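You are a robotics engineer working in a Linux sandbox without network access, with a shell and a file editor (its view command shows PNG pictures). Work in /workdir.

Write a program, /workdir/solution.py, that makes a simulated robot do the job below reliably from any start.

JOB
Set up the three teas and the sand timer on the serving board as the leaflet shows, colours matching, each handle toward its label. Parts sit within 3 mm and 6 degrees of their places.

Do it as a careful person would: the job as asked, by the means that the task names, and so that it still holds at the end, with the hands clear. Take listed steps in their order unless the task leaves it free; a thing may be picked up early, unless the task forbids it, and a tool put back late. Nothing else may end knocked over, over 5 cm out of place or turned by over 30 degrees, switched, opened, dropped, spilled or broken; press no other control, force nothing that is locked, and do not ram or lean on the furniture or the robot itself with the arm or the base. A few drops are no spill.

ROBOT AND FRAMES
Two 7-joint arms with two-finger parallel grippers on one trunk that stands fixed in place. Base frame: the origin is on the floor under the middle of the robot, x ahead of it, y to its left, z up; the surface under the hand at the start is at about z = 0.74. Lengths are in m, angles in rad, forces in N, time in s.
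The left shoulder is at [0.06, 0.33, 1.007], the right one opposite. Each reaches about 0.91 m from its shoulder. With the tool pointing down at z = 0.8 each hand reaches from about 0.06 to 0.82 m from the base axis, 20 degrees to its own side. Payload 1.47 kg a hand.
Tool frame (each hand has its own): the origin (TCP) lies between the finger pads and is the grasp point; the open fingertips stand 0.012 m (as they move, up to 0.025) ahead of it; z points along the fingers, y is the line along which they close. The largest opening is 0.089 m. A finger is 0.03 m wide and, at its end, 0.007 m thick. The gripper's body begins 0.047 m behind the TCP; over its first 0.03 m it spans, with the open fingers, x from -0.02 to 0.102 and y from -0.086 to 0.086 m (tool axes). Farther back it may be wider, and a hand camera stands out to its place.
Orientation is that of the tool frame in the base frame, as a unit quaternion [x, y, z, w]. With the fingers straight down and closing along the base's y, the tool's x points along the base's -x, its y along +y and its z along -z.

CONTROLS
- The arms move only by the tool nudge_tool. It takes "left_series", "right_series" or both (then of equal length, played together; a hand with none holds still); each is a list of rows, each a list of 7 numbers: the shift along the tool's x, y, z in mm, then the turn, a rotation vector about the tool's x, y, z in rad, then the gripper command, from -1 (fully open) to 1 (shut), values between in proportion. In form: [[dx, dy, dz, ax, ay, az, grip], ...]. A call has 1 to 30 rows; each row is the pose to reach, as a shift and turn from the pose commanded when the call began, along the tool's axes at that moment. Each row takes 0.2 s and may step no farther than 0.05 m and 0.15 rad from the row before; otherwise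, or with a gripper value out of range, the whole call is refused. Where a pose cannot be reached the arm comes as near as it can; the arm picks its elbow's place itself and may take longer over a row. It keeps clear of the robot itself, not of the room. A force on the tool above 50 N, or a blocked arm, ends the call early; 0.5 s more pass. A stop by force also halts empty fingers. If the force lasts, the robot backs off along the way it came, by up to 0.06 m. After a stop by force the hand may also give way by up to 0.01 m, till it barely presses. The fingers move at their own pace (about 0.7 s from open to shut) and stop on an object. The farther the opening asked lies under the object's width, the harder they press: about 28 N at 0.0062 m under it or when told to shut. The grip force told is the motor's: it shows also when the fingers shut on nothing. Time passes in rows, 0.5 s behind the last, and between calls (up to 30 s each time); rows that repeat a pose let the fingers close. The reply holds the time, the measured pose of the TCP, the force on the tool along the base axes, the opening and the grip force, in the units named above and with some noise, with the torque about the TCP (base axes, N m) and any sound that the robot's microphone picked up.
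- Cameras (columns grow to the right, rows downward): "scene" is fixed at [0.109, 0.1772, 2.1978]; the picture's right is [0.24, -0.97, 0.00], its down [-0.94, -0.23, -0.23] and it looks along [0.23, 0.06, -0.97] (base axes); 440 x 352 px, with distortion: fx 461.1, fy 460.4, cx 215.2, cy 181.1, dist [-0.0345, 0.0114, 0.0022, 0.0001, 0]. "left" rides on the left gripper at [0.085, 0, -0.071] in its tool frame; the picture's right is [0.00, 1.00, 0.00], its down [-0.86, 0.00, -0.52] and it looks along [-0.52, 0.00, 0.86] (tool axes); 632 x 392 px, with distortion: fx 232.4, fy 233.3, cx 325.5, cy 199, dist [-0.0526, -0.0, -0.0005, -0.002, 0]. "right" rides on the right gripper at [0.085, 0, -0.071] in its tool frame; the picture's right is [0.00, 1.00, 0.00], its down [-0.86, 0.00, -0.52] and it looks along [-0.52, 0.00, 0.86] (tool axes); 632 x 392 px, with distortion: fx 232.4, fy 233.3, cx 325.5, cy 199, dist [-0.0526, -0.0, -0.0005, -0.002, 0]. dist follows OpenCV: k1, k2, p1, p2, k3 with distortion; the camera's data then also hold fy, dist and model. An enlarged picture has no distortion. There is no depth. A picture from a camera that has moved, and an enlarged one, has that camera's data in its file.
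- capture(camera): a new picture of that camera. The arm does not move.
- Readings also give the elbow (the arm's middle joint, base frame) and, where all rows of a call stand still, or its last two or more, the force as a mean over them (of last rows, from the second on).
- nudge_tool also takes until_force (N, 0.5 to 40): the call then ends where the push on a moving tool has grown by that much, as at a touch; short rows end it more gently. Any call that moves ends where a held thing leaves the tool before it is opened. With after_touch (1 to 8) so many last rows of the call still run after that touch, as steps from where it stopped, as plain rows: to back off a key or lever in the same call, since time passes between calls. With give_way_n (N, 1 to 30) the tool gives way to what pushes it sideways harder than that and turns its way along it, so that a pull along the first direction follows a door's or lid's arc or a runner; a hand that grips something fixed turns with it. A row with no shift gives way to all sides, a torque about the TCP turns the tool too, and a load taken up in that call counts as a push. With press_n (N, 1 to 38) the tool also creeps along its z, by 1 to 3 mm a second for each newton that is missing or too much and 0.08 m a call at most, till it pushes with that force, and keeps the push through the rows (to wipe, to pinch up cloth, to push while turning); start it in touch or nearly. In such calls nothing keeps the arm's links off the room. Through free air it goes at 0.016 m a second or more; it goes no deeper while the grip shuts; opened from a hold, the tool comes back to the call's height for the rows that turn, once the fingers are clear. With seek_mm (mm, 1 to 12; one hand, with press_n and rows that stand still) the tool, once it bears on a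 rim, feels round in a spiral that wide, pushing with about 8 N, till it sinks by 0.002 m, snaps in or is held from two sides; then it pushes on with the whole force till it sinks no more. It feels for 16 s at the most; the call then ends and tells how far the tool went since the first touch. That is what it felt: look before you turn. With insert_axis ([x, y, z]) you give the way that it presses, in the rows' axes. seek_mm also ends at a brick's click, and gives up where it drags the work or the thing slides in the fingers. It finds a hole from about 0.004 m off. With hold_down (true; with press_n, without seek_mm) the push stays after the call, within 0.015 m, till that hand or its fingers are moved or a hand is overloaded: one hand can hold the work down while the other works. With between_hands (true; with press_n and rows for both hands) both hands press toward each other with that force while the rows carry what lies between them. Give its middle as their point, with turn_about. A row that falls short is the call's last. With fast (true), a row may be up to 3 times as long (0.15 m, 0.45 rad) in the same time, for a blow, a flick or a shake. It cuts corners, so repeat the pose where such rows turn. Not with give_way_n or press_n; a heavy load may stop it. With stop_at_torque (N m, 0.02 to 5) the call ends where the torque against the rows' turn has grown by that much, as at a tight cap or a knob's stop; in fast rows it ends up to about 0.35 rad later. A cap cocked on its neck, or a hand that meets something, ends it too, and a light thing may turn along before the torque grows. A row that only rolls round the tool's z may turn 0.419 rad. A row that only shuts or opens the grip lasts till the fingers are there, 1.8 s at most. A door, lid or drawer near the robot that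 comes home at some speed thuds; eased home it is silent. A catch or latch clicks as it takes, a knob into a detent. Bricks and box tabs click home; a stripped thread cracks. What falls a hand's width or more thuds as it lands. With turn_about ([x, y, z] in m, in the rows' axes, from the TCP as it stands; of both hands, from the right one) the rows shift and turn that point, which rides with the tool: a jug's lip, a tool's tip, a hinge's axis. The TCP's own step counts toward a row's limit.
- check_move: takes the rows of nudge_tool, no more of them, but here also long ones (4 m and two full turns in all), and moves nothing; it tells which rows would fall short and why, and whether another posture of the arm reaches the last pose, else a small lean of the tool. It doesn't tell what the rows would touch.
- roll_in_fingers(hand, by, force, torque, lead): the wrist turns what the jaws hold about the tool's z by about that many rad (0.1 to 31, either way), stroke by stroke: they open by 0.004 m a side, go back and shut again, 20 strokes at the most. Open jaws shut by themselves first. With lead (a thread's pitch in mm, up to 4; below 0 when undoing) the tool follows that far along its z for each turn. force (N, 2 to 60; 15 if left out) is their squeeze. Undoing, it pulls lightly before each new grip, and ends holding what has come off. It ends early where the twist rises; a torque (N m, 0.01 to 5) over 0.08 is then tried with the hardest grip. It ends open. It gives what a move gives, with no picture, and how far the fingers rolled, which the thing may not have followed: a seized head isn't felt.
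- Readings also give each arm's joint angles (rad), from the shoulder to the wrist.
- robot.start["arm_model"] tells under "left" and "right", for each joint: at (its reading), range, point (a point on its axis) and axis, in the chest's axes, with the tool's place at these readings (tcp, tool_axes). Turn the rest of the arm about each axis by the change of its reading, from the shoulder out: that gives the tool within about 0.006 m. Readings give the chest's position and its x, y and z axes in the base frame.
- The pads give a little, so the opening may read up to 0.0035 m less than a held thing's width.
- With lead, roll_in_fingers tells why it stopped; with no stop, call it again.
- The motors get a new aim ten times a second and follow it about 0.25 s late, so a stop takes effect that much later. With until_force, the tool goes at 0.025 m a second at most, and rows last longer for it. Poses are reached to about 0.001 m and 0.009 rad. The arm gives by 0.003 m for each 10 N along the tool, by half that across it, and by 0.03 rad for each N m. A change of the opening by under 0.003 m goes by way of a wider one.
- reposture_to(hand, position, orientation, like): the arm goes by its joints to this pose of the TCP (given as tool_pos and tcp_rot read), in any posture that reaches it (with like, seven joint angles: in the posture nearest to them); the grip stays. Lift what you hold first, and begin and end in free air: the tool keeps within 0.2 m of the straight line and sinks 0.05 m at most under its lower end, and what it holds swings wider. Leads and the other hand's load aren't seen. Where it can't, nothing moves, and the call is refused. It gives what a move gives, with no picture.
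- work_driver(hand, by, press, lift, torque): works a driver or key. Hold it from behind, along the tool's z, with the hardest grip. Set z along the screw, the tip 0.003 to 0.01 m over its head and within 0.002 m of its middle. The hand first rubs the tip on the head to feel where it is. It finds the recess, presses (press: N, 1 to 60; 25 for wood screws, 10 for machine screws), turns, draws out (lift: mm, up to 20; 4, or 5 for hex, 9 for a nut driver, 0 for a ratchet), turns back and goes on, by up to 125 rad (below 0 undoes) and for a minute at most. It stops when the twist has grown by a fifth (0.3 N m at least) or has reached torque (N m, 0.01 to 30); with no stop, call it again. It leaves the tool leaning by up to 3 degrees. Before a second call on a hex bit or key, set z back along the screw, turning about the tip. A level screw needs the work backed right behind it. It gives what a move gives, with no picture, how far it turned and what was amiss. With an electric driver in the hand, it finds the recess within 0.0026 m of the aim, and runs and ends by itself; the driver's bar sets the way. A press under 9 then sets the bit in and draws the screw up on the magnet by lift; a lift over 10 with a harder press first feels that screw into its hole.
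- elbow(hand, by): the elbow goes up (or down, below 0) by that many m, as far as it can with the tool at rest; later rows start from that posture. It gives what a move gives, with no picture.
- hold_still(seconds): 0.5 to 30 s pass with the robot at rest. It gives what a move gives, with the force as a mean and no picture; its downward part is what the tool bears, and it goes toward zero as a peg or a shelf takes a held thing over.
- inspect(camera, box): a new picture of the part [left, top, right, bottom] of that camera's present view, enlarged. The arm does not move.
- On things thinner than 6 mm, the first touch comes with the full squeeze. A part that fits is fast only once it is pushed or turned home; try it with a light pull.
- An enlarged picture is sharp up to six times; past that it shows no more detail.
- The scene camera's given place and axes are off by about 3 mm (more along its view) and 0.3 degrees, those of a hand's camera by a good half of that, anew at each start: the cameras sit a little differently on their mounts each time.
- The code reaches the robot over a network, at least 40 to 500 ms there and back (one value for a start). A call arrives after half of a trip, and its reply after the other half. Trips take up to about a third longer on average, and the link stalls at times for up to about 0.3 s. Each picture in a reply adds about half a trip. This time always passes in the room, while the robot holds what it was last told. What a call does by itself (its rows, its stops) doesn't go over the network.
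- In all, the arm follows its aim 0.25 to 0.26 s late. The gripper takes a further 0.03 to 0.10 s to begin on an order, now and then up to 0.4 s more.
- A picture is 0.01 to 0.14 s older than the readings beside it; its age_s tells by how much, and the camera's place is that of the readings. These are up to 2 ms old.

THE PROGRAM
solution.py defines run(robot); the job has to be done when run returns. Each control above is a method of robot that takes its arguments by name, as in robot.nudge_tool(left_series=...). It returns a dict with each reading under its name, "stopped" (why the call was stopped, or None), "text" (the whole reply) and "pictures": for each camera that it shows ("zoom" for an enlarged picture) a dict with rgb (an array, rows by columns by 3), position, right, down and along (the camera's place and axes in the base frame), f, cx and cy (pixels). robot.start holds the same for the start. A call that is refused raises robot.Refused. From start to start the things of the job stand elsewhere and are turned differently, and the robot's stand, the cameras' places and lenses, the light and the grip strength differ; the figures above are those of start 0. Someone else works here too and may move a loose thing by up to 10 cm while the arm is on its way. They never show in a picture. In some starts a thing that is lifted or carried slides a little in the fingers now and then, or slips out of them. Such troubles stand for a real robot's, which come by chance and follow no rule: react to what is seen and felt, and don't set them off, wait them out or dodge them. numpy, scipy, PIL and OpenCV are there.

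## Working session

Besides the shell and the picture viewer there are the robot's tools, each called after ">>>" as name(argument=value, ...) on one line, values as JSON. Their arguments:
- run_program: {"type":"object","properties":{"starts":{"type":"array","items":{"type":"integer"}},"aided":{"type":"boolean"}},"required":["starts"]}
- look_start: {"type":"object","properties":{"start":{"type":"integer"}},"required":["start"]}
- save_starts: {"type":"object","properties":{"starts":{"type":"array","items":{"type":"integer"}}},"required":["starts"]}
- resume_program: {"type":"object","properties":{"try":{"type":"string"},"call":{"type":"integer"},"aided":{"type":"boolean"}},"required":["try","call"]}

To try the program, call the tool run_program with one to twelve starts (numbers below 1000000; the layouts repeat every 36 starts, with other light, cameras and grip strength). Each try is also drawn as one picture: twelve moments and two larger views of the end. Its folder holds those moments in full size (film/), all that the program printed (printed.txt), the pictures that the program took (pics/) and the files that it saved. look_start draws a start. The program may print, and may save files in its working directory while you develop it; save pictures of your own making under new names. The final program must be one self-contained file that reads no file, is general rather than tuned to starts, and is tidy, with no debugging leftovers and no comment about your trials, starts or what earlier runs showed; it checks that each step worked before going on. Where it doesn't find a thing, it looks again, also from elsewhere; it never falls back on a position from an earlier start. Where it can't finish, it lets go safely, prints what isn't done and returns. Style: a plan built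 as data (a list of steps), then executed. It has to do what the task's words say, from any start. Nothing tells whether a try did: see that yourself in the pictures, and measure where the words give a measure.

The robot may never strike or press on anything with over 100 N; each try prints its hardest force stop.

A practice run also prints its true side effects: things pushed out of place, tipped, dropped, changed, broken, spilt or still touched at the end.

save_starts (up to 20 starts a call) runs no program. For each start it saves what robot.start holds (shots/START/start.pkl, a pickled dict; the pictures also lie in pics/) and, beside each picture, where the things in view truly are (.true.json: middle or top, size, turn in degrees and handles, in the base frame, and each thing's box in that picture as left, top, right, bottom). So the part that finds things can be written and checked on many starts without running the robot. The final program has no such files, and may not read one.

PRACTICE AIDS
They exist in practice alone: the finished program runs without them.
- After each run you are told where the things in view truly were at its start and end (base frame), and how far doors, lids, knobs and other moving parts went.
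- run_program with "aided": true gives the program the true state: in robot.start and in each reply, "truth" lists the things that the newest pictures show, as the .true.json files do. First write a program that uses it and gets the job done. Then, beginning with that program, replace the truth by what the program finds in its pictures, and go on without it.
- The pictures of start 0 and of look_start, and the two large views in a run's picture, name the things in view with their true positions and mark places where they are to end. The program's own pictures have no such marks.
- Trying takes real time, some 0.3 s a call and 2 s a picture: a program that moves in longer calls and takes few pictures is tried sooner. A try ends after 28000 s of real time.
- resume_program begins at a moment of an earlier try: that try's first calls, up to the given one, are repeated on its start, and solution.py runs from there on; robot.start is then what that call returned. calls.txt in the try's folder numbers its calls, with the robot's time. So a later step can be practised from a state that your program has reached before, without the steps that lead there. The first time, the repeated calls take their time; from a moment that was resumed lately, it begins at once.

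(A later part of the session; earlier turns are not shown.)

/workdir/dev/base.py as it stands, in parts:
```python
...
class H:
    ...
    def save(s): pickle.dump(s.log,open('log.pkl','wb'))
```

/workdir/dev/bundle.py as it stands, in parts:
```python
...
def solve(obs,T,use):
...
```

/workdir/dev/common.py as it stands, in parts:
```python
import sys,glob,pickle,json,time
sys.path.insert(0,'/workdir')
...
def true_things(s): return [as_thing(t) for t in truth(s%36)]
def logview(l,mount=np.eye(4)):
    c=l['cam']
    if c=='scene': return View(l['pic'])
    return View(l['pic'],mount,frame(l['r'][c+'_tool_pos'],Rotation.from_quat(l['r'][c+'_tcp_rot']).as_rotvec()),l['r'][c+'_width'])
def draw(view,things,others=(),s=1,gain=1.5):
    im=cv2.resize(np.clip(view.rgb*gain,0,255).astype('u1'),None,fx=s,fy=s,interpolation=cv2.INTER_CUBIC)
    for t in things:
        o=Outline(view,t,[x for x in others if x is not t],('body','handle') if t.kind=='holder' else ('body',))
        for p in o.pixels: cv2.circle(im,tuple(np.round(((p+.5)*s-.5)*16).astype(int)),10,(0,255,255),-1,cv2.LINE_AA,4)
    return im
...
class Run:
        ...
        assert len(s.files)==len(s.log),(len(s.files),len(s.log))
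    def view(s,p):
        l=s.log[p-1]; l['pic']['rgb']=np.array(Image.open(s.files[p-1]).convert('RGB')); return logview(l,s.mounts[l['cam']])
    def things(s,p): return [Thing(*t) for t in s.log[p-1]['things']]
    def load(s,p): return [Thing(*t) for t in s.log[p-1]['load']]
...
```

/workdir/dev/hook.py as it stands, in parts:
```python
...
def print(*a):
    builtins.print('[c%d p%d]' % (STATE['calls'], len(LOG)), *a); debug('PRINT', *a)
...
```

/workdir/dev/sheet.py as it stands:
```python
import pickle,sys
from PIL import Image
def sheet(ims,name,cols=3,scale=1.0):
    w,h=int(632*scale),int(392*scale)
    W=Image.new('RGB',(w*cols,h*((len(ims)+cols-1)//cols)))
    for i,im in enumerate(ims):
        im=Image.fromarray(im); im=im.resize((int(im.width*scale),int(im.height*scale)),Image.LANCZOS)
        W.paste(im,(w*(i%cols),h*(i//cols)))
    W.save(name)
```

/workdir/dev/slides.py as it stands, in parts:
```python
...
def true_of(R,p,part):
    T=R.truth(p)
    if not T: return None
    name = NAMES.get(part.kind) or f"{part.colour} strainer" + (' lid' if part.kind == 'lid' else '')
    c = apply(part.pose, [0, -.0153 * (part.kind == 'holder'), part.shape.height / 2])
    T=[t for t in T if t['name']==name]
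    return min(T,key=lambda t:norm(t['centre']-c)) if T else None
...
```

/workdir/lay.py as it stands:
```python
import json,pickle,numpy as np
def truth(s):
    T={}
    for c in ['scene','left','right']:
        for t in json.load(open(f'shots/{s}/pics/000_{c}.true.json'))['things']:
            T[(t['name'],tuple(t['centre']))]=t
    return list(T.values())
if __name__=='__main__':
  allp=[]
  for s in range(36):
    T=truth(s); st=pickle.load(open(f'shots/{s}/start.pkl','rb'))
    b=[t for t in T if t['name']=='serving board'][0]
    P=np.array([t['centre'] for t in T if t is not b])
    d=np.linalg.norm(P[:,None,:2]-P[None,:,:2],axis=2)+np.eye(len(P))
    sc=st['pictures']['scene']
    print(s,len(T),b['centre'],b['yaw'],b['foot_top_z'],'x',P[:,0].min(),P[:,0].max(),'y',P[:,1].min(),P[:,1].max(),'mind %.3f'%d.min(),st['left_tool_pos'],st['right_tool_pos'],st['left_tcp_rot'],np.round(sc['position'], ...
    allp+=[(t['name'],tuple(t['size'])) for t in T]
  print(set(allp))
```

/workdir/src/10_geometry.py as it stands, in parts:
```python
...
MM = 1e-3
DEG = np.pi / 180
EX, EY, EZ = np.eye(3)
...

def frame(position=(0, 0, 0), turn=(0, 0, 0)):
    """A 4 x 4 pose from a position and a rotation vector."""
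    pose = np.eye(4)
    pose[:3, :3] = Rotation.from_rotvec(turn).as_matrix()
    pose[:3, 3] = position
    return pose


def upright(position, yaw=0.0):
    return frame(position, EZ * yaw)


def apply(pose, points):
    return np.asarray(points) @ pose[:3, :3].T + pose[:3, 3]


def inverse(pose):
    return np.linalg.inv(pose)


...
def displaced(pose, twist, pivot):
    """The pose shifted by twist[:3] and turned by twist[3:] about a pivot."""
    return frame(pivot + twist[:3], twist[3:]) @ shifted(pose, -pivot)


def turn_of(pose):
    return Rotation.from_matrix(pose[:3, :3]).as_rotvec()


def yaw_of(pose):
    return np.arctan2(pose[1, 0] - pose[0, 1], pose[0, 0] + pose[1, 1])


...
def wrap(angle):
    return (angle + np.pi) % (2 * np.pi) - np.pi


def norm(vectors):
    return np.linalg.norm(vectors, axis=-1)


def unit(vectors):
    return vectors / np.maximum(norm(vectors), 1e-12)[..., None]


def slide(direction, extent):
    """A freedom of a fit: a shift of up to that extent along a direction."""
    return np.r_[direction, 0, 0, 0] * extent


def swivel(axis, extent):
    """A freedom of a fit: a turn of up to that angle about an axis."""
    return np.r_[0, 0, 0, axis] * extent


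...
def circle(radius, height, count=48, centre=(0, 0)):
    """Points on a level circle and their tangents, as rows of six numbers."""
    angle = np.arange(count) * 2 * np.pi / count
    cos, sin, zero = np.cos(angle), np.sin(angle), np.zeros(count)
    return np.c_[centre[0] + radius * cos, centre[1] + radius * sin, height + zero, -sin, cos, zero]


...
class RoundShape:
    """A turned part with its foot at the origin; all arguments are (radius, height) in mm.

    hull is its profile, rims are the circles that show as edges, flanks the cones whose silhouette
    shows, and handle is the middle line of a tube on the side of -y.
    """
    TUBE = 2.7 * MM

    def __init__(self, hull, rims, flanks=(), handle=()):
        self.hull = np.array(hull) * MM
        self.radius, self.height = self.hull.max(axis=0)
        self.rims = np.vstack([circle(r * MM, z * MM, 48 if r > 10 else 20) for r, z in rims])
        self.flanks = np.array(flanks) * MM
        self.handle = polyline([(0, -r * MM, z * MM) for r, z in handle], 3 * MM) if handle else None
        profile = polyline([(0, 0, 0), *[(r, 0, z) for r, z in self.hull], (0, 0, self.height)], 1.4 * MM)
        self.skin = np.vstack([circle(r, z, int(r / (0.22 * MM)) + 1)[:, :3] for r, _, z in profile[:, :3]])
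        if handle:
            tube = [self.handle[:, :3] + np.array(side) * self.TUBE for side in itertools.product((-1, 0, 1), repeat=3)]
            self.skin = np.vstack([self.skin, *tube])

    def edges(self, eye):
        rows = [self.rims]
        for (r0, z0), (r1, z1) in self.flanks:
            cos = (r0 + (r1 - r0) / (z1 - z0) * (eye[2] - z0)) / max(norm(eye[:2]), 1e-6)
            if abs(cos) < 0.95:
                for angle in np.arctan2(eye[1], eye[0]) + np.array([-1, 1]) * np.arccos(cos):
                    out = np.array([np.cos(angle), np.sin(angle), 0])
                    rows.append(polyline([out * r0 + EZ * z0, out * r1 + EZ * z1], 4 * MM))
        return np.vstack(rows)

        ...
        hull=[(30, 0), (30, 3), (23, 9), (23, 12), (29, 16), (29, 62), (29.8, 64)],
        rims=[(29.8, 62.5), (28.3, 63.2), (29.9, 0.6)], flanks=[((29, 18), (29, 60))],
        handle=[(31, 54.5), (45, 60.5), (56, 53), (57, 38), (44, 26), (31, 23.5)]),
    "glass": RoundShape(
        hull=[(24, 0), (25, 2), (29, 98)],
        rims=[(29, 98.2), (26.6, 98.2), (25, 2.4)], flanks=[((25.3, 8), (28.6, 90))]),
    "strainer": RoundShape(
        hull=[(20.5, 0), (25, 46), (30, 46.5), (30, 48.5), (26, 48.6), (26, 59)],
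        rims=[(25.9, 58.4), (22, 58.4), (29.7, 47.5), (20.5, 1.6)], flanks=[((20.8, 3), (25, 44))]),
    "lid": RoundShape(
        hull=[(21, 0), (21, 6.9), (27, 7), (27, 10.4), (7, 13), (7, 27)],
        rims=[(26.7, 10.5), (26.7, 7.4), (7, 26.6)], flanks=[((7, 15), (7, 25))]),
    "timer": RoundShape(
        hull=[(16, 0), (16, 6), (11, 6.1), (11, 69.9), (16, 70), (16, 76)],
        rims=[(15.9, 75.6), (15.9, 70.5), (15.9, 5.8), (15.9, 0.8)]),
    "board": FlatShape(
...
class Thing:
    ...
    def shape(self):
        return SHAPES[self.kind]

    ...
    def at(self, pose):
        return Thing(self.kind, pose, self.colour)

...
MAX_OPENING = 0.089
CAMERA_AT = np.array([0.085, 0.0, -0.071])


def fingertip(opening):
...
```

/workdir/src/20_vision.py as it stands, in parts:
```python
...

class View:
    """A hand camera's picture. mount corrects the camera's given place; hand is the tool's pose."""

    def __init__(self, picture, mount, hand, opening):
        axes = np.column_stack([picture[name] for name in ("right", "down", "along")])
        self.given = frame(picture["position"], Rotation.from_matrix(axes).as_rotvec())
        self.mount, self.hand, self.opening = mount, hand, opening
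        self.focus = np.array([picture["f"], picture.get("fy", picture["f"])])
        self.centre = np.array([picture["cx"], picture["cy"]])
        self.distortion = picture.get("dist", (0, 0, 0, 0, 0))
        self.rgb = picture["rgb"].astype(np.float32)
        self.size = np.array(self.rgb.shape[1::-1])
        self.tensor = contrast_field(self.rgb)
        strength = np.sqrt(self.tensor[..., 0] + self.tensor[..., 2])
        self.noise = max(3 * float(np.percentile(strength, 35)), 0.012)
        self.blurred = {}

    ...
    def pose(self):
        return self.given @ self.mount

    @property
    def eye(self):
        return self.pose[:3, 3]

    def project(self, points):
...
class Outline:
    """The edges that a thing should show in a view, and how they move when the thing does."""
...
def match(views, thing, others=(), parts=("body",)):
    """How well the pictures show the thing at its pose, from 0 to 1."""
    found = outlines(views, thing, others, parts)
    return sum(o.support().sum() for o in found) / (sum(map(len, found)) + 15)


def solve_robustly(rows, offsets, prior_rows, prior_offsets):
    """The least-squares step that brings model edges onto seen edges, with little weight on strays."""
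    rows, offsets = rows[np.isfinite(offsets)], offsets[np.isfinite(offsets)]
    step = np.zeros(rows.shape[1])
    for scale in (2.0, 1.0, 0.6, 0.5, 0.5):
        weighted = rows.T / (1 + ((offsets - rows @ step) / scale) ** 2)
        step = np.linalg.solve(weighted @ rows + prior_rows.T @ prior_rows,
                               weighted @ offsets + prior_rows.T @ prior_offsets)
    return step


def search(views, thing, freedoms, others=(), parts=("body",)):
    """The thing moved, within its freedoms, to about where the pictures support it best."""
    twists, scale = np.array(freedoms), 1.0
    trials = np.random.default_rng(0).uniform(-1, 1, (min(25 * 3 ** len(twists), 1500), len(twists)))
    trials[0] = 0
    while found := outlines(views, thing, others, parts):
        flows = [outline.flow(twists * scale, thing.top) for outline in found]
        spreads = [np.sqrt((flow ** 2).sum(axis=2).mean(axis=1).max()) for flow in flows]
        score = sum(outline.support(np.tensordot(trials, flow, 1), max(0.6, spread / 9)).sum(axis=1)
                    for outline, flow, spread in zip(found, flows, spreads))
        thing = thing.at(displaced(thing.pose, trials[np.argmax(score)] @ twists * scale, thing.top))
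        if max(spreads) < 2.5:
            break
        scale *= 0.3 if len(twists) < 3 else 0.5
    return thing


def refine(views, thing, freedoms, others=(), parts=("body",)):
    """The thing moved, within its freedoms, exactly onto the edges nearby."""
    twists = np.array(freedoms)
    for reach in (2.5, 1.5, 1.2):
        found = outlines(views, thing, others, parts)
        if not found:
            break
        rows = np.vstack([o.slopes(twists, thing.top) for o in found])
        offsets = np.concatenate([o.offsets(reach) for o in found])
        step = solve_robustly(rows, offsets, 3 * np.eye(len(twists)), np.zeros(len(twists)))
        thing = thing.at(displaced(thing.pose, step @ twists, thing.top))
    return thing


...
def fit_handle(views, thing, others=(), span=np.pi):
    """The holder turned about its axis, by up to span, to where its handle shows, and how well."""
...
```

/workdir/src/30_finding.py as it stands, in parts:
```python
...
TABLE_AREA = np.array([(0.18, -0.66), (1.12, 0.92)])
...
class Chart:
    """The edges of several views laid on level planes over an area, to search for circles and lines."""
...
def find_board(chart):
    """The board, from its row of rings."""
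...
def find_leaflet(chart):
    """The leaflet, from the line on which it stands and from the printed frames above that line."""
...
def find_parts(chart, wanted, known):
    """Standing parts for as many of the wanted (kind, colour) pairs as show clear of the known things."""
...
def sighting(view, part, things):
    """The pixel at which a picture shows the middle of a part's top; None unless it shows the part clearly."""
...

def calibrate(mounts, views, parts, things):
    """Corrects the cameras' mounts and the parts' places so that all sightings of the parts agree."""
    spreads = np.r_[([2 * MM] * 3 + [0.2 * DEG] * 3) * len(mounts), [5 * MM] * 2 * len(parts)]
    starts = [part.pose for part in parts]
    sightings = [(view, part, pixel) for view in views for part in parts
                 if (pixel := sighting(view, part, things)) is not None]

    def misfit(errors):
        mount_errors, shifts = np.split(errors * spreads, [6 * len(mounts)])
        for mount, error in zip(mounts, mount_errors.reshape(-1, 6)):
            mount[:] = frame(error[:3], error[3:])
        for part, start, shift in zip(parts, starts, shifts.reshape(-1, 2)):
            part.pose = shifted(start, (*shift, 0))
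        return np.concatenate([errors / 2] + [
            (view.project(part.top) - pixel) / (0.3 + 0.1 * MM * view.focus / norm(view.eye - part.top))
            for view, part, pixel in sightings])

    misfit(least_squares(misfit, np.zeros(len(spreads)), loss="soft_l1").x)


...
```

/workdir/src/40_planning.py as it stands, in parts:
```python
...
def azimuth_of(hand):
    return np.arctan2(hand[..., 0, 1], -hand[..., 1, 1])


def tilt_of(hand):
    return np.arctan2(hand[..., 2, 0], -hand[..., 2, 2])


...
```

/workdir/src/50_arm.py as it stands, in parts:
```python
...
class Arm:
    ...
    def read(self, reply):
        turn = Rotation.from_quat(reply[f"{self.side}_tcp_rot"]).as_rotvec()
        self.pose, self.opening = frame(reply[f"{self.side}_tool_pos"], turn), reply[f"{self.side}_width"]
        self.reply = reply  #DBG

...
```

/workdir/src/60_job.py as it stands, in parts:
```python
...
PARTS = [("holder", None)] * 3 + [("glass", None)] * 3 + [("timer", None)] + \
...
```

```bash
cd /workdir && python - <<'E'
p='src/10_geometry.py'; s=open(p).read()
s=s.replace('''    hull is its profile, rims are the circles that show as edges, flanks the cones whose silhouette
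    shows, and handle is the middle line of a tube on the side of -y.
    """
    TUBE = 2.7 * MM

    def __init__(self, hull, rims, flanks=(), handle=()):''','''    hull is its profile, rims are the circles that show as edges, bands those that show only from
    near, flanks the cones whose silhouette shows, and handle is the middle line of a tube on the side of -y.
    """
    TUBE = 2.7 * MM

    def __init__(self, hull, rims, bands=(), flanks=(), handle=()):''')
s=s.replace('''        self.flanks = np.array(flanks) * MM
''','''        self.bands = [circle(r * MM, z * MM) for r, z in bands]
        self.flanks = np.array(flanks) * MM
''')
s=s.replace('''        rows = [self.rims]
''','''        rows = [self.rims, *self.bands] if norm(eye) < 0.26 else [self.rims]
''')
s=s.replace('''        rims=[(29.8, 62.5), (28.3, 63.2), (29.9, 0.6)], flanks=[((29, 18), (29, 60))],
''','''        rims=[(29.8, 62.4), (28.6, 62.4), (30, 1)], flanks=[((29, 18), (29, 60))],
        bands=[(28.85, 56.2), (29.05, 55), (28.9, 23.85), (29.1, 22.6), (28.85, 16.45)],
''')
s=s.replace("rims=[(29, 98.2), (26.6, 98.2), (25, 2.4)], flanks","rims=[(29.1, 98.3), (26.6, 98.3), (25.1, 2.4)], flanks")
s=s.replace("rims=[(25.9, 58.4), (22, 58.4), (29.7, 47.5), (20.5, 1.6)]","rims=[(25.95, 58.4), (22.15, 58.4), (29.75, 47.5), (20.45, 1.6)]")
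s=s.replace("rims=[(26.7, 10.5), (26.7, 7.4), (7, 26.6)]","rims=[(26.75, 10.4), (26.75, 7.6), (6.9, 26.8)]")
s=s.replace("rims=[(15.9, 75.6), (15.9, 70.5), (15.9, 5.8), (15.9, 0.8)]","rims=[(15.9, 75.55), (15.9, 70.25), (15.9, 6.1), (15.9, 1)]")
s=s.replace("for r, z in handle], 3 * MM)","for r, z in handle], 1.5 * MM)")
open(p,'w').write(s)

p='src/20_vision.py'; s=open(p).read()
a=s.index('def solve_robustly'); b=s.index('def search')
s=s[:a]+'''def solve_robustly(rows, offsets, taken):
    """The step that brings model edges onto seen edges, with little weight on strays.

    A spring pulls each freedom back against what was taken of it; it decides where the edges tell little.
    """
    rows, offsets = rows[np.isfinite(offsets)], offsets[np.isfinite(offsets)]
    step, spring = np.zeros(len(taken)), 15 * np.eye(len(taken))
    for scale in (2.0, 1.0, 0.6, 0.5, 0.5):
        weighted = rows.T / (1 + ((offsets - rows @ step) / scale) ** 2)
        step = np.linalg.solve(weighted @ rows + spring, weighted @ offsets - spring @ taken)
    return step


'''+s[b:]
s=s.replace('''    twists = np.array(freedoms)
    for reach in (2.5, 1.5, 1.2):''','''    twists, taken = np.array(freedoms), np.zeros(len(freedoms))
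    for reach in reaches:''')
s=s.replace('''def refine(views, thing, freedoms, others=(), parts=("body",)):''','''def refine(views, thing, freedoms, others=(), parts=("body",), reaches=(2.5, 1.5, 1.2)):''')
s=s.replace('''        step = solve_robustly(rows, offsets, 3 * np.eye(len(twists)), np.zeros(len(twists)))
''','''        step = solve_robustly(rows, offsets, taken)
        taken += step
''')
open(p,'w').write(s)
E
cd dev && cat > hand.py <<'E'
from slides import *
def fit_load(view, load):
    closing = view.hand[:3, 1]
    def freedoms(shift, aside, sink, pitch):
        return [slide(unit(np.cross(closing, EZ)), shift), slide(closing, aside), slide(EZ, sink), swivel(closing, pitch)]
    slight, wide = freedoms(2 * MM, 1.5 * MM, 1 * MM, 1 * DEG), freedoms(8 * MM, 1.5 * MM, 8 * MM, 8 * DEG)
    near = refine([view], search([view], load, slight[:2]), slight, reaches=(4, 3, 2, 1.5, 1.2))
    far = refine([view], search([view], load, wide), slight, reaches=(4, 3, 2, 1.5, 1.2))
    return near, match([view], near), far, match([view], far)
if __name__=='__main__':
  kind=sys.argv[1]; rng=np.random.default_rng(0)
  for run in sys.argv[2:]:
    R=Run(run); hold=None
    for p in range(9,len(R.log)+1):
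        L=R.load(p)
        if not L or L[0].kind!=kind: hold=None; continue
        if 'dist' in R.log[p-1]['pic'] and any(R.log[p-1]['pic']['dist']): continue
        v=R.view(p); first=hold is None
        load=L[0] if first else L[0].at(v.hand@hold)
        n,sn,f,sf=fit_load(v,load); F=inverse(frame(load.foot,EZ*azimuth_of(v.hand))); cl=v.hand[:3,1]
        D=lambda t:'%s %4.1f'%(np.array2string(apply(F,t.foot)/MM,precision=1,floatmode='fixed',sign=' '),turn_of(t.pose@inverse(load.pose))@cl/DEG)
        ex=''
        if kind=='holder':
            h,sh=fit_handle([v],n,span=15*DEG); t=true_of(R,p,h); ex='handle err %.1f %.2f'%(wrap(yaw_of(h.pose)-t['yaw']*DEG)/DEG,sh)
        print(run[-7:],p,'F' if first else ' ','ti%3.0f'%(tilt_of(v.hand)/DEG),D(n),'%.2f'%sn,'| far',(D(f)+' %.2f'%sf) if norm(f.foot-n.foot)>MM else '',ex)
        if first: hold=inverse(v.hand)@n.pose
E
export OMP_NUM_THREADS=1; python hand.py holder 012_start1 012_start9 012_start17 012_start34 > /tmp/a & python hand.py timer 011 012_start1 012_start6 012_start9 012_start17 012_start34 > /tmp/b; wait; cat /tmp/a /tmp/b
```

```text
_start1 19 F ti -0 [-0.2 -0.2 -0.0]  0.0 0.74 | far  handle err -0.9 0.23
_start1 21   ti -0 [ 0.2 -0.2  0.3] -0.0 0.61 | far  handle err -0.7 0.34
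_start1 25 F ti  0 [-0.1 -0.9  0.3] -0.0 0.64 | far  handle err -0.5 0.16
_start1 27   ti -0 [-1.3  0.8 -0.3] -0.1 0.54 | far  handle err -3.2 0.11
_start1 28   ti  0 [-0.7  0.7  0.3]  0.7 0.55 | far  handle err -3.8 0.19
_start1 29   ti -0 [-0.6  0.5 -0.1]  1.0 0.63 | far  handle err 7.9 0.08
_start1 30   ti -0 [-0.9  0.9 -0.0]  1.0 0.63 | far  handle err -4.2 0.07
_start1 34 F ti 10 [ 0.4  0.8  0.0]  0.2 0.74 | far  handle err -0.9 0.37
_start1 36   ti 10 [-0.2  0.2  0.0] -0.0 0.61 | far  handle err -0.4 0.31
_start9 19 F ti  0 [-0.1  0.1  0.5] -0.1 0.65 | far  handle err 0.6 0.20
_start9 21   ti  0 [-0.5 -0.7 -0.3]  0.1 0.60 | far  handle err -0.3 0.18
_start9 22   ti  1 [-0.5 -0.6 -0.6]  0.2 0.59 | far  handle err -0.2 0.22
_start9 23   ti  0 [-0.7 -0.6 -0.6]  0.1 0.61 | far  handle err -0.3 0.17
_start9 24   ti  0 [-0.4 -0.4 -0.6]  0.2 0.60 | far  handle err -0.2 0.18
_start9 25   ti  0 [-0.5 -0.9  0.1]  0.1 0.59 | far  handle err -0.2 0.19
_start9 29 F ti-20 [ 1.5  0.6 -0.2] -0.0 0.74 | far  handle err 0.9 0.20
_start9 31   ti-20 [ 0.7 -1.0  0.2]  0.1 0.56 | far  handle err 1.5 0.05
_start9 35 F ti 50 [ 0.6 -0.7  0.1]  0.0 0.61 | far [-1.5 -0.7  0.3] -2.2 0.61 handle err 0.8 0.32
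_start9 37   ti 50 [ 0.7  0.4  0.4]  0.0 0.70 | far [-0.4  0.4  0.5] -1.1 0.70 handle err 1.3 0.44
_start9 40 F ti  0 [-0.2 -0.4 -0.0]  0.3 0.69 | far  handle err 3.3 0.12
_start9 42   ti  1 [ 0.6 -0.4  0.6] -0.1 0.60 | far  handle err 6.7 0.00
start17 19 F ti 10 [-0.2 -0.2 -0.1] -0.0 0.71 | far  handle err 0.3 0.25
start17 21   ti 10 [ 0.4  0.4  0.1] -0.1 0.59 | far  handle err -0.6 0.38
start17 25 F ti -0 [-0.3 -0.9  0.1] -0.0 0.68 | far  handle err 2.9 0.12
start17 27   ti -0 [ 0.6  1.5 -0.2] -0.0 0.62 | far  handle err 6.5 0.19
start17 28   ti -0 [ 0.6  1.7  0.0]  0.1 0.61 | far  handle err 6.6 0.22
start17 29   ti -1 [ 0.7  1.7  0.0] -0.0 0.62 | far  handle err 6.4 0.18
start17 30   ti -0 [ 0.3  1.6 -0.3]  0.0 0.61 | far  handle err 6.5 0.22
start17 34 F ti 30 [ 0.4 -1.0 -0.3]  0.0 0.67 | far  handle err 0.3 0.47
start17 36   ti 30 [-0.1  0.6 -0.2]  0.4 0.68 | far [-9.2 -0.4 -5.0] -6.8 0.58 handle err 0.5 0.35
start17 39 F ti -0 [-0.3  0.1  0.2]  0.0 0.73 | far  handle err 6.2 0.19
start17 41   ti -0 [ 0.0  0.4 -0.1] -0.0 0.58 | far  handle err 5.9 0.16
start34 19 F ti -0 [-0.0 -0.6  0.0]  0.0 0.73 | far  handle err 0.6 0.20
start34 21   ti  0 [-1.2  1.2  0.1] -0.0 0.64 | far  handle err -0.2 0.24
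start34 25 F ti  0 [ 0.0  0.7  0.4]  0.0 0.59 | far  handle err 0.9 0.50
start34 27   ti  0 [ 0.5 -1.0 -0.2]  0.1 0.61 | far  handle err 1.2 0.32
start34 31 F ti 15 [ 0.1  0.4 -0.5]  0.1 0.57 | far  handle err 0.4 0.55
start34 33   ti 15 [ 0.3 -0.7  0.3] -0.1 0.47 | far  handle err 0.5 0.26
011 98 F ti 15 [-0.0 -0.4  0.0] -0.1 0.69 | far  
011 100   ti 15 [-0.3  0.4 -0.0] -0.1 0.61 | far [ 6.0  0.6  1.8]  4.4 0.68 
011 101   ti 10 [-0.5  1.7 -0.0] -0.1 0.52 | far [ 16.2   0.6   6.7]  8.7 0.54 
_start1 94 F ti -0 [ 0.0 -0.1  0.0]  0.3 0.49 | far  
_start1 96   ti -0 [ 0.0 -0.4 -0.1] -0.3 0.51 | far [15.6 -1.2  6.7]  6.3 0.51 
_start1 97   ti -0 [ 0.3 -0.1  0.0] -0.0 0.50 | far [15.1 -1.2  6.7]  6.2 0.49 
_start1 98   ti  0 [ 0.2 -0.2 -0.0] -0.1 0.51 | far [14.7 -0.5  6.5]  6.0 0.54 
_start1 99   ti  0 [ 0.0  0.7  0.1]  0.1 0.50 | far [15.8 -0.9  7.1]  6.7 0.52 
_start1 100   ti  0 [-0.2  0.2  0.1] -0.0 0.49 | far [14.9 -1.6  6.9]  5.9 0.56 
_start6 91 F ti -0 [ 0.1  0.5  0.2] -0.0 0.63 | far  
_start6 93   ti  0 [ 1.3  0.2  0.2]  0.1 0.52 | far [15.7 -0.4  6.9]  6.2 0.56 
_start9 100 F ti -5 [-0.1  0.0  0.1]  0.1 0.54 | far  
_start9 102   ti -5 [-0.1 -0.4 -0.4] -0.4 0.53 | far [17.7 -0.1  7.0]  6.5 0.48 
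start17 107 F ti 20 [ 0.1 -0.6  0.3] -0.0 0.73 | far  
start17 109   ti 20 [-0.9 -0.3  0.2] -0.2 0.61 | far [ 6.4 -0.5  2.6]  4.9 0.66 
start34 94 F ti  0 [-0.2 -0.3  0.3]  0.1 0.62 | far  
start34 96   ti  0 [-0.9 -0.5  0.2]  0.1 0.55 | far [-0.5 -0.5  1.2] -0.2 0.63 
start34 99 F ti -0 [-0.0  0.4  0.0] -0.1 0.60 | far  
start34 101   ti -0 [ 0.0 -1.1  0.1] -0.0 0.52 | far [17.3 -1.0  7.6]  8.0 0.52 
start34 102   ti -0 [-0.7 -0.8  0.1] -0.3 0.52 | far [14.4 -0.8  6.5]  6.6 0.53 
```

```bash
cd /workdir/dev && cat > t16.py <<'E'
from common import *
R=Run('012_start17')
for p in list(range(17,44)):
    l=R.log[p-1]; c=l['cam']; pic=l['pic']; H=frame(l['r'][c+'_tool_pos'],Rotation.from_quat(l['r'][c+'_tcp_rot']).as_rotvec())
    A=np.column_stack([pic[n] for n in('right','down','along')]); G=frame(pic['position'],Rotation.from_matrix(A).as_rotvec()); M=inverse(H)@G
    if p==17: M0=M; print(pic.keys())
    print(p,c[0],(M[:3,3]/MM).round(2),(turn_of(M@inverse(M0))/DEG).round(2),'clock',pic.get('age_s'),round(pic['f']),pic['cx'],pic['cy'])
print(open(R.files[20].replace('.png','.json')).read()[:700])
E
python t16.py
```

```text
dict_keys(['position', 'right', 'down', 'along', 'f', 'cx', 'cy', 'fy', 'dist', 'model', 'age_s'])
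17 l [ 85.93   0.02 -71.98] [-0.  0.  0.] clock 0.048 232 325.5 199.0
18 l [ 85.98  -0.15 -71.67] [ 0.02 -0.01  0.  ] clock 0.017 574 319.7 115.3
19 l [ 85.76   0.19 -71.61] [ 0.03  0.01 -0.03] clock 0.038 422 316.7 51.9
20 l [ 85.96  -0.53 -71.82] [ 0.07 -0.   -0.08] clock 0.02 232 325.5 199.0
21 l [ 86.28   0.09 -71.62] [ 0.13 -0.03  0.06] clock 0.021 376 314.2 85.5
22 l [ 86.02  -0.41 -71.76] [0.05 0.03 0.05] clock 0.018 428 318.1 161.9
23 l [ 85.24   0.54 -72.11] [ 0.07  0.   -0.03] clock 0.032 232 325.5 199.0
24 l [ 84.98   0.79 -71.61] [0.09 0.   0.02] clock 0.04 600 314.6 162.5
25 l [ 84.91   1.08 -71.9 ] [0.09 0.01 0.03] clock 0.025 454 316.1 74.1
26 l [ 85.54  -0.72 -71.9 ] [-0.04  0.01  0.11] clock 0.029 232 325.5 199.0
27 l [ 85.47  -0.37 -71.7 ] [-0.04  0.    0.1 ] clock 0.044 393 311.7 113.8
28 l [ 85.32  -0.68 -72.08] [ 0.08  0.08 -0.02] clock 0.039 399 316.6 109.0
29 l [ 85.67  -0.77 -72.  ] [ 0.06  0.01 -0.08] clock 0.02 398 317.6 108.3
30 l [ 85.07  -0.39 -71.7 ] [0.08 0.07 0.12] clock 0.033 401 317.7 108.7
31 l [ 85.48  -0.7  -72.01] [ 0.05  0.11 -0.03] clock 0.017 420 320.1 193.3
32 r [ 85.52   0.93 -70.53] [ 0.09 -0.07  0.07] clock 0.046 232 325.5 199.0
33 r [ 85.29   0.85 -70.55] [ 0.11 -0.03  0.06] clock 0.035 661 298.0 14.2
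34 r [ 85.36   1.09 -70.42] [0.15 0.03 0.1 ] clock 0.016 468 304.6 8.0
35 r [ 85.64   0.24 -70.26] [ 0.17 -0.03 -0.04] clock 0.032 232 325.5 199.0
36 r [ 85.49   0.24 -70.  ] [ 0.16 -0.04 -0.06] clock 0.032 468 300.1 10.0
37 l [ 85.52  -0.16 -71.81] [-0.03  0.11  0.11] clock 0.017 232 325.5 199.0
38 l [ 85.99   0.18 -72.12] [-0.05  0.06  0.12] clock 0.022 598 316.1 170.4
39 l [ 85.75  -0.05 -71.94] [-0.01  0.02  0.11] clock 0.046 444 315.9 76.3
40 l [ 85.64  -0.86 -71.91] [ 0.11  0.06 -0.04] clock 0.037 232 325.5 199.0
41 l [ 85.79  -0.54 -71.65] [ 0.07 -0.05 -0.08] clock 0.042 383 315.6 116.3
42 l [ 85.8   -0.82 -71.82] [ 0.04  0.04 -0.07] clock 0.019 411 319.0 201.0
43 l [ 86.47  -0.29 -71.23] [ 0.08 -0.03  0.11] clock 0.048 232 325.5 199.0
{"position": [0.7754, 0.2842, 0.9149], "right": [-0.0922, -0.9958, -0.0026], "down": [-0.9286, 0.0849, 0.3614], "along": [-0.3596, 0.0357, -0.9324], "f": 376.1, "cx": 314.2, "cy": 85.5, "age_s": 0.021}
```

```bash
cd /workdir/dev && cat > t16.py <<'E'
from common import *
from slides import true_of
for run in ('011','012_start1','012_start6','012_start9','012_start17','012_start34'):
  R=Run(run)
  for side in ('left','right'):
    Hs=[];Gs=[]
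    for l in R.log:
        if l['cam']!=side: continue
        c=side; pic=l['pic']; Hs.append(frame(l['r'][c+'_tool_pos'],Rotation.from_quat(l['r'][c+'_tcp_rot']).as_rotvec()))
        A=np.column_stack([pic[n] for n in('right','down','along')]); Gs.append(frame(pic['position'],Rotation.from_matrix(A).as_rotvec()))
    H=np.array(Hs);G=np.array(Gs); d=(G[:,:3,3]-H[:,:3,3])/MM
    def solve(A):
        A=A.reshape(-1,A.shape[-1]); x=np.linalg.lstsq(np.vstack([A,1e-2*np.eye(A.shape[1])]),np.r_[d.ravel(),np.zeros(A.shape[1])],rcond=None)[0]; return x,(d.ravel()-A@x).reshape(-1,3).std(0)
    Rm=H[:,:3,:3]; I=np.broadcast_to(np.eye(3),Rm.shape); P=H[:,:3,3]-H[:,:3,3].mean(0)
    x0,e0=solve(Rm); x1,e1=solve(np.concatenate([Rm,I[:,:,:2]],2)); x2,e2=solve(np.concatenate([Rm,I[:,:,:2]]+[I*P[:,i,None,None] for i in range(3)],2))
    rot=np.array([turn_of(inverse(h)@g@inverse(inverse(H[0])@G[0])) for h,g in zip(H,G)]).std(0)/DEG
    print(run[-7:],side,len(H),'mount only',e0.round(2),'+base',x1.round(2),e1.round(2),'+lin',e2.round(2),'rot',rot.round(2))
E
python t16.py
```

```text
011 left 81 mount only [0.38 0.35 0.23] +base [ 85.07   0.02 -71.79   0.04  -0.74] [0.25 0.26 0.23] +lin [0.23 0.25 0.23] rot [0.07 0.07 0.06]
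011 right 21 mount only [0.45 0.44 0.22] +base [ 85.17  -0.04 -70.66  -0.71  -0.78] [0.21 0.31 0.2 ] +lin [0.19 0.29 0.18] rot [0.09 0.08 0.05]
_start1 left 81 mount only [0.32 0.28 0.22] +base [ 85.11   0.01 -71.68  -0.48  -0.55] [0.2  0.19 0.22] +lin [0.19 0.19 0.21] rot [0.07 0.06 0.05]
_start1 right 20 mount only [0.32 0.29 0.23] +base [ 85.08  -0.01 -70.74  -0.8   -0.03] [0.18 0.12 0.23] +lin [0.18 0.1  0.21] rot [0.06 0.05 0.05]
_start6 left 62 mount only [0.36 0.34 0.24] +base [ 85.12  -0.03 -71.86  -0.34   0.72] [0.2  0.24 0.24] +lin [0.18 0.23 0.23] rot [0.07 0.07 0.05]
_start6 right 32 mount only [0.48 0.39 0.32] +base [ 85.1    0.01 -70.73   0.26   0.95] [0.28 0.26 0.32] +lin [0.27 0.24 0.29] rot [0.06 0.07 0.06]
_start9 left 95 mount only [0.41 0.37 0.29] +base [ 85.05  -0.07 -71.71  -0.14  -0.83] [0.26 0.26 0.3 ] +lin [0.23 0.25 0.29] rot [0.05 0.07 0.05]
_start9 right 8 mount only [0.4  0.3  0.47] +base [ 85.01  -0.05 -70.65  -0.6   -0.56] [0.22 0.22 0.48] +lin [0.1  0.08 0.25] rot [0.06 0.05 0.04]
start17 left 84 mount only [0.37 0.38 0.2 ] +base [ 85.16   0.03 -71.85   0.82   0.22] [0.27 0.24 0.19] +lin [0.26 0.23 0.18] rot [0.06 0.04 0.05]
start17 right 26 mount only [0.32 0.38 0.24] +base [ 85.08   0.06 -70.74   0.93  -0.34] [0.15 0.16 0.19] +lin [0.14 0.14 0.19] rot [0.07 0.06 0.04]
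start34 left 63 mount only [0.28 0.42 0.19] +base [ 85.1    0.05 -71.89   0.87   0.  ] [0.2  0.19 0.18] +lin [0.19 0.18 0.17] rot [0.05 0.05 0.04]
start34 right 40 mount only [0.29 0.46 0.2 ] +base [ 85.06   0.03 -70.79   0.73  -0.63] [0.19 0.19 0.19] +lin [0.18 0.19 0.19] rot [0.05 0.04 0.05]
```

```bash
cd /workdir/dev && cat > t16.py <<'E'
from common import *
N=frame(CAMERA_AT); N[:3,:3]=np.column_stack([[0,1,0],[-.857,0,-.515],[-.515,0,.857]]); N=frame(CAMERA_AT,turn_of(N))
for run in ('011','012_start1','012_start6','012_start9','012_start17','012_start34'):
  R=Run(run)
  for side in ('left','right'):
    Hs=[];Gs=[]
    for l in R.log:
        if l['cam']!=side: continue
        c=side; pic=l['pic']; Hs.append(frame(l['r'][c+'_tool_pos'],Rotation.from_quat(l['r'][c+'_tcp_rot']).as_rotvec()))
        A=np.column_stack([pic[n] for n in('right','down','along')]); Gs.append(frame(pic['position'],Rotation.from_matrix(A).as_rotvec()))
    H=np.array(Hs);G=np.array(Gs)
    E=np.array([turn_of(g@inverse(h@N)) for h,g in zip(H,G)])/DEG
    A=np.concatenate([H[:,:3,:3],np.broadcast_to(np.eye(3)[:,:2],(len(H),3,2))],2).reshape(-1,5); x=np.linalg.lstsq(A,E.ravel(),rcond=None)[0]
    b=(G-H@N)[:,:3,3]/MM
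    print(run[-7:],side,'rot tool',x[:3].round(3),'base',x[3:].round(3),'res',(E.ravel()-A@x).std().round(3),'b',b.mean(0).round(2),b.std(0).round(2),'first8',b[:8].mean(0).round(2))
for s in (0,1,6,17):
    S=pickle.load(open(f'/workdir/shots/{s}/start.pkl','rb'))
    for c in('left','right'):
        pic=S['pictures'][c]; H=frame(S[c+'_tool_pos'],Rotation.from_quat(S[c+'_tcp_rot']).as_rotvec()); A=np.column_stack([pic[n] for n in('right','down','along')]); G=frame(pic['position'],Rotation.from_matrix(A).as_rotvec())
        print(s,c,((G-H@N)[:3,3]/MM).round(2),(turn_of(G@inverse(H@N))/DEG).round(2))
E
python t16.py
```

```text
011 left rot tool [ 0.004 -0.142  0.074] base [ 0.046 -0.099] res 0.053 b [ 0.06 -0.77  0.8 ] [0.24 0.26 0.23] first8 [ 0.16 -0.85  0.93]
011 right rot tool [ 0.007 -0.156  0.068] base [ 0.062 -0.126] res 0.055 b [-0.57 -0.65 -0.3 ] [0.25 0.31 0.2 ] first8 [-0.6  -0.67 -0.37]
_start1 left rot tool [-0.005 -0.138 -0.019] base [0.034 0.094] res 0.048 b [-0.42 -0.57  0.69] [0.18 0.19 0.22] first8 [-0.32 -0.53  0.52]
_start1 right rot tool [ 0.015 -0.169 -0.027] base [0.04  0.056] res 0.047 b [-0.71  0.02 -0.24] [0.18 0.13 0.23] first8 [-0.65  0.01 -0.23]
_start6 left rot tool [ 0.009 -0.145 -0.028] base [-0.078 -0.078] res 0.051 b [-0.29  0.73  0.87] [0.17 0.25 0.24] first8 [-0.17  0.8   0.78]
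_start6 right rot tool [ 0.008 -0.144 -0.001] base [-0.058 -0.069] res 0.051 b [ 0.35  0.98 -0.25] [0.29 0.27 0.33] first8 [ 0.32  0.88 -0.27]
_start9 left rot tool [-0.008 -0.133 -0.049] base [0.091 0.016] res 0.05 b [-0.12 -0.76  0.75] [0.2  0.21 0.28] first8 [-0.1  -0.75  0.87]
_start9 right rot tool [ 0.033 -0.115 -0.031] base [0.075 0.014] res 0.036 b [-0.56 -0.53 -0.33] [0.24 0.22 0.48] first8 [-0.56 -0.53 -0.33]
start17 left rot tool [-0.011 -0.125 -0.155] base [-0.029 -0.008] res 0.051 b [0.87 0.17 0.89] [0.22 0.21 0.19] first8 [0.93 0.13 0.91]
start17 right rot tool [ 0.058 -0.134 -0.139] base [-0.054 -0.014] res 0.054 b [ 1.08 -0.34 -0.23] [0.16 0.18 0.18] first8 [ 1.05 -0.32 -0.2 ]
start34 left rot tool [-0.003 -0.13  -0.004] base [-0.032 -0.008] res 0.042 b [ 0.9  -0.06  0.9 ] [0.18 0.19 0.18] first8 [ 1.05 -0.25  0.93]
start34 right rot tool [ 0.005 -0.138 -0.003] base [-0.032 -0.016] res 0.047 b [ 0.8  -0.62 -0.21] [0.2  0.19 0.19] first8 [ 0.78 -0.59 -0.26]
0 left [-0.1 -0.8  0.7] [ 0.05 -0.22 -0.11]
0 right [-0.6 -0.7 -0.1] [ 0.05 -0.25 -0.13]
1 left [-0.9 -0.5  0.4] [ 0.03 -0.03  0.01]
1 right [-0.8 -0.2 -0.2] [ 0.02 -0.06  0.01]
6 left [-0.7  0.7  1. ] [-0.07 -0.24  0.01]
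6 right [ 0.2  0.9 -0.3] [-0.06 -0.24  0.01]
17 left [0.84 0.2  0.87] [-0.03 -0.15  0.18]
17 right [ 0.7 -0.4 -0.1] [-0.04 -0.16  0.15]
```

```bash
cd /workdir && python - <<'E'
p='src/20_vision.py'; s=open(p).read()
a=s.index('class View:'); b=s.index('        self.focus = np.array')
s=s[:a]+'''def given_pose(picture):
    axes = np.column_stack([picture[name] for name in ("right", "down", "along")])
    return frame(picture["position"], Rotation.from_matrix(axes).as_rotvec())


class Camera:
    """The errors of a hand camera's given poses: bias is fixed in the base frame, mount rides with the hand."""

    def __init__(self):
        self.on_hand, self.bias, self.mount = CAMERA_ON_HAND, np.eye(4), np.eye(4)
        self.rows, self.gaps = [np.eye(3, 6, 3)], [np.zeros((3, 2))]

    def compare(self, given, hand):
        """Learns the bias, and the given pose on the hand, from the tool's pose at the time of a picture."""
        expected = hand @ CAMERA_ON_HAND
        self.rows.append(np.c_[np.eye(3), hand[:3, :3]])
        self.gaps.append(np.c_[(given - expected)[:3, 3], turn_of(given @ inverse(expected))])
        bias, offset = np.split(np.linalg.lstsq(np.vstack(self.rows), np.vstack(self.gaps), rcond=None)[0], 2)
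        self.bias, self.on_hand = frame(*bias.T), displaced(CAMERA_ON_HAND, offset.T.ravel(), CAMERA_AT)

    def unbiased(self, given):
        pose = given - self.bias * (0, 0, 0, 1) + np.diag([0, 0, 0, 1])
        pose[:3, :3] = self.bias[:3, :3].T @ given[:3, :3]
        return pose


class View:
    """A hand camera's picture, taken with the fingers at some opening."""

    def __init__(self, picture, camera, opening):
        self.given, self.camera, self.opening = given_pose(picture), camera, opening
'''+s[b:]
s=s.replace('''        return self.given @ self.mount
''','''        return self.camera.unbiased(self.given) @ self.camera.mount

    @property
    def hand(self):
        return self.camera.unbiased(self.given) @ inverse(self.camera.on_hand)
''')
s=s.replace('''        pose = given - self.bias * (0, 0, 0, 1) + np.diag([0, 0, 0, 1])
        pose[:3, :3] = self.bias[:3, :3].T @ given[:3, :3]
''','''        pose = np.eye(4)
        pose[:3, :3], pose[:3, 3] = self.bias[:3, :3].T @ given[:3, :3], (given - self.bias)[:3, 3]
''')
open(p,'w').write(s)
p='src/10_geometry.py'; s=open(p).read()
s=s.replace('''CAMERA_AT = np.array([0.085, 0.0, -0.071])
''','''CAMERA_AT = np.array([0.085, 0.0, -0.071])
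CAMERA_ON_HAND = frame(CAMERA_AT, -31.14 * DEG * EY) @ frame(turn=90 * DEG * EZ)
''')
open(p,'w').write(s)
p='src/30_finding.py'; s=open(p).read()
s=s.replace('def calibrate(mounts, views','def calibrate(cameras, views').replace('* len(mounts), [5','* len(cameras), [5').replace('[6 * len(mounts)]','[6 * len(cameras)]')
s=s.replace('''        for mount, error in zip(mounts, mount_errors.reshape(-1, 6)):
            mount[:] = frame(error[:3], error[3:])''','''        for camera, error in zip(cameras, mount_errors.reshape(-1, 6)):
            camera.mount = frame(error[:3], error[3:])''')
open(p,'w').write(s)
p='dev/common.py'; s=open(p).read()
a=s.index('def logview'); b=s.index('def draw')
s=s[:a]+'''def log_hand(l): c=l['cam']; return frame(l['r'][c+'_tool_pos'],Rotation.from_quat(l['r'][c+'_tcp_rot']).as_rotvec())
'''+s[b:]
a=s.index('    def view(s,p)'); b=s.index('    def things(s,p)')
s=s[:a]+'''        s.cams={k:Camera() for k in s.mounts}
        for l in s.log: s.cams[l['cam']].compare(given_pose(l['pic']),log_hand(l))
        if os.path.exists(d+'/mounts.pkl'): s.mounts=pickle.load(open(d+'/mounts.pkl','rb'))
        for k in s.cams: s.cams[k].mount=s.mounts[k]
    def view(s,p):
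        l=s.log[p-1]; l['pic']['rgb']=np.array(Image.open(s.files[p-1]).convert('RGB')); return View(l['pic'],s.cams[l['cam']],l['r'][l['cam']+'_width'])
'''+s[b:]
s=s.replace('import sys,glob','import os,sys,glob')
open(p,'w').write(s)
E
cd dev && cat > cal.py <<'E'
from common import *
for run in sys.argv[1:]:
    R=Run(run); old={k:c.mount.copy() for k,c in R.cams.items()}
    n=next(p for p in range(9,40) if any(R.log[p-1]['pic'].get('dist',[0])))-1
    for c in R.cams.values(): c.mount=np.eye(4)
    views=[R.view(p) for p in range(1,n+1)]; chart=Chart(views[:8],TABLE_AREA); things=[find_board(chart),find_leaflet(chart)]; things+=find_parts(chart,PARTS,things)
    marks=[t for t in things if t.kind in('strainer','lid','glass')]
    for _ in range(2): calibrate(list(R.cams.values()),views,marks,things)
    e=[(v.project(t.top)-px)*norm(v.eye-t.top)/v.focus/MM for v in views for t in marks if (px:=sighting(v,t,things)) is not None]
    far=[norm(x) for x in e]; TT=true_things(int(R.dir.split('start')[1]))
    err=np.array([min((t.foot-u.foot for u in TT if u.kind==t.kind),key=norm) for t in marks])/MM
    print(run,n,len(things),'res med %.2f'%np.median(far),'est-true',err.mean(0)[:2].round(2),err.std(0)[:2].round(2))
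    for k,c in R.cams.items(): print('   ',k,(c.mount[:3,3]/MM).round(2),(turn_of(c.mount)/DEG).round(2),'old',(old[k][:3,3]/MM).round(2),(turn_of(old[k])/DEG).round(2),'on hand',((c.on_hand-CAMERA_ON_HAND)[:3,3]/MM).round(2),(turn_of(c.on_hand@inverse(CAMERA_ON_HAND))/DEG).round(2))
    pickle.dump({k:c.mount for k,c in R.cams.items()},open(R.dir+'/mounts.pkl','wb'))
E
export OMP_NUM_THREADS=1; python cal.py 011 012_start1 012_start6 > /tmp/a 2>&1 & python cal.py 012_start9 012_start17 012_start34 > /tmp/b 2>&1; wait; cat /tmp/a /tmp/b
```

```text
Traceback (most recent call last):
  File "/workdir/dev/cal.py", line 10, in <module>
    far=[norm(x) for x in e]; TT=true_things(int(R.dir.split('start')[1]))
                                 ~~~~~~~~~~~^^^^^^^^^^^^^^^^^^^^^^^^^^^^^^
  File "/workdir/dev/common.py", line 14, in true_things
    def true_things(s): return [as_thing(t) for t in truth(s%36)]
                                                     ~~~~~^^^^^^
  File "/workdir/lay.py", line 5, in truth
    for t in json.load(open(f'shots/{s}/pics/000_{c}.true.json'))['things']:
                       ~~~~^^^^^^^^^^^^^^^^^^^^^^^^^^^^^^^^^^^^^
FileNotFoundError: [Errno 2] No such file or directory: 'shots/0/pics/000_scene.true.json'
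Traceback (most recent call last):
  File "/workdir/dev/cal.py", line 10, in <module>
    far=[norm(x) for x in e]; TT=true_things(int(R.dir.split('start')[1]))
                                 ~~~~~~~~~~~^^^^^^^^^^^^^^^^^^^^^^^^^^^^^^
  File "/workdir/dev/common.py", line 14, in true_things
    def true_things(s): return [as_thing(t) for t in truth(s%36)]
                                                     ~~~~~^^^^^^
  File "/workdir/lay.py", line 5, in truth
    for t in json.load(open(f'shots/{s}/pics/000_{c}.true.json'))['things']:
                       ~~~~^^^^^^^^^^^^^^^^^^^^^^^^^^^^^^^^^^^^^
FileNotFoundError: [Errno 2] No such file or directory: 'shots/9/pics/000_scene.true.json'
```

```bash
cd /workdir && sed -i "s|open(f'shots/|open(f'/workdir/shots/|" lay.py && cd dev && export OMP_NUM_THREADS=1; python cal.py 011 012_start1 012_start6 > /tmp/a 2>&1 & cd /workdir/dev; python cal.py 012_start9 012_start17 012_start34 > /tmp/b 2>&1; wait; cat /tmp/a /tmp/b
```

```text
011 20 15 res med 0.18 est-true [-0.05 -0.  ] [0.35 0.31]
    left [-0.83  0.89  2.64] [-0.    0.08 -0.01] old [-0.87 -0.01  3.52] [-0.15  0.16 -0.07] on hand [0.04 0.02 0.22] [ 0.01 -0.   -0.02]
    right [ 0.75 -0.12  2.14] [ 0.02  0.13 -0.07] old [ 0.69 -0.05  1.51] [-0.01  0.22 -0.11] on hand [ 0.2  -0.04 -0.05] [ 0.01 -0.02  0.02]
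012_start1 16 15 res med 0.21 est-true [-0.01  0.05] [0.42 0.4 ]
    left [-1.19  0.05 -2.88] [-0.01  0.16 -0.13] old [-1.34 -0.1  -2.07] [ 0.05  0.18 -0.1 ] on hand [0.08 0.01 0.09] [-0.01 -0.    0.  ]
    right [ 0.82  0.12 -0.11] [0.04 0.1  0.21] old [ 0.58  0.61 -0.43] [0.14 0.19 0.26] on hand [ 0.1  -0.01 -0.06] [ 0.01 -0.03 -0.01]
012_start6 16 15 res med 0.26 est-true [ 0.06 -0.08] [0.34 0.3 ]
    left [-2.52  1.45  0.87] [ 0.13 -0.09  0.12] old [-2.24  0.93  1.42] [ 0.08 -0.19  0.14] on hand [ 0.08 -0.03 -0.01] [ 0.01 -0.01  0.01]
    right [-0.87 -1.79 -2.48] [-0.01  0.16 -0.13] old [-0.8  -2.03 -2.51] [-0.1   0.12 -0.13] on hand [0.09 0.01 0.27] [ 0.01 -0.01  0.02]
012_start9 16 15 res med 0.13 est-true [0.09 0.21] [0.27 0.24]
    left [ 0.1  -0.11 -2.05] [-0.24 -0.16 -0.11] old [-0.18 -0.89 -0.96] [-0.32 -0.11 -0.05] on hand [ 0.04 -0.04  0.41] [-0.01  0.01 -0.  ]
    right [ 0.76 -2.12  0.67] [-0.06  0.1  -0.11] old [ 0.49 -1.81  0.34] [-0.01  0.17 -0.07] on hand [ 0.03 -0.05  0.06] [ 0.03  0.02 -0.01]
012_start17 16 15 res med 0.23 est-true [0.09 0.01] [0.35 0.36]
    left [-1.8   0.47 -2.01] [-0.15  0.04  0.03] old [-1.91 -0.28 -1.02] [-0.21 -0.01  0.19] on hand [ 0.05 -0.02  0.38] [-0.02  0.01  0.01]
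    right [-1.59 -0.27 -0.37] [ 0.04 -0.08  0.09] old [-1.51 -0.18 -0.65] [ 0.01 -0.21  0.23] on hand [ 0.16  0.06 -0.06] [0.01 0.   0.04]
012_start34 16 15 res med 0.25 est-true [ 0.06 -0.06] [0.42 0.42]
    left [-1.04 -0.31 -0.87] [0.05 0.12 0.06] old [-0.89 -1.05 -0.21] [-0.04  0.12  0.04] on hand [0.07 0.03 0.1 ] [-0.    0.01 -0.  ]
    right [1.3  1.81 1.  ] [0.06 0.23 0.14] old [1.39 1.8  0.84] [0.04 0.18 0.14] on hand [0.06 0.02 0.09] [ 0. -0. -0.]
```

```bash
cd /workdir/dev && cat > t17.py <<'E'
from hand import *
ims=[]
for run,p in (('012_start17',25),('012_start17',27),('012_start17',39),('012_start1',29),('012_start9',31),('012_start9',42),('012_start17',34),('012_start34',31),('012_start34',33)):
    R=Run(run); v=R.view(p); L=R.load(p)[0]; n=fit_load(v,L)[0]; t=true_of(R,p,n)
    n=n.at(n.pose@upright((0,0,0),t['yaw']*DEG-yaw_of(n.pose))); c=v.project(apply(n.pose,[0,-.046,.055])).astype(int).clip((70,45),(560,340))
    O=Outline(v,n,(),('handle',)); im=cv2.resize(np.clip(v.rgb*1.6,0,255).astype('u1'),None,fx=3,fy=3,interpolation=cv2.INTER_CUBIC)
    for q in O.pixels: cv2.circle(im,tuple(np.round(((q+.5)*3-.5)*16).astype(int)),14,(0,255,255),-1,cv2.LINE_AA,4)
    ims.append(im[3*(c[1]-45):3*(c[1]+45),3*(c[0]-70):3*(c[0]+70)])
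Image.fromarray(np.vstack([np.hstack(ims[i:i+3]) for i in (0,3,6)])).save('../v/a.png')
E
python t17.py
```

```text
(no output)
```

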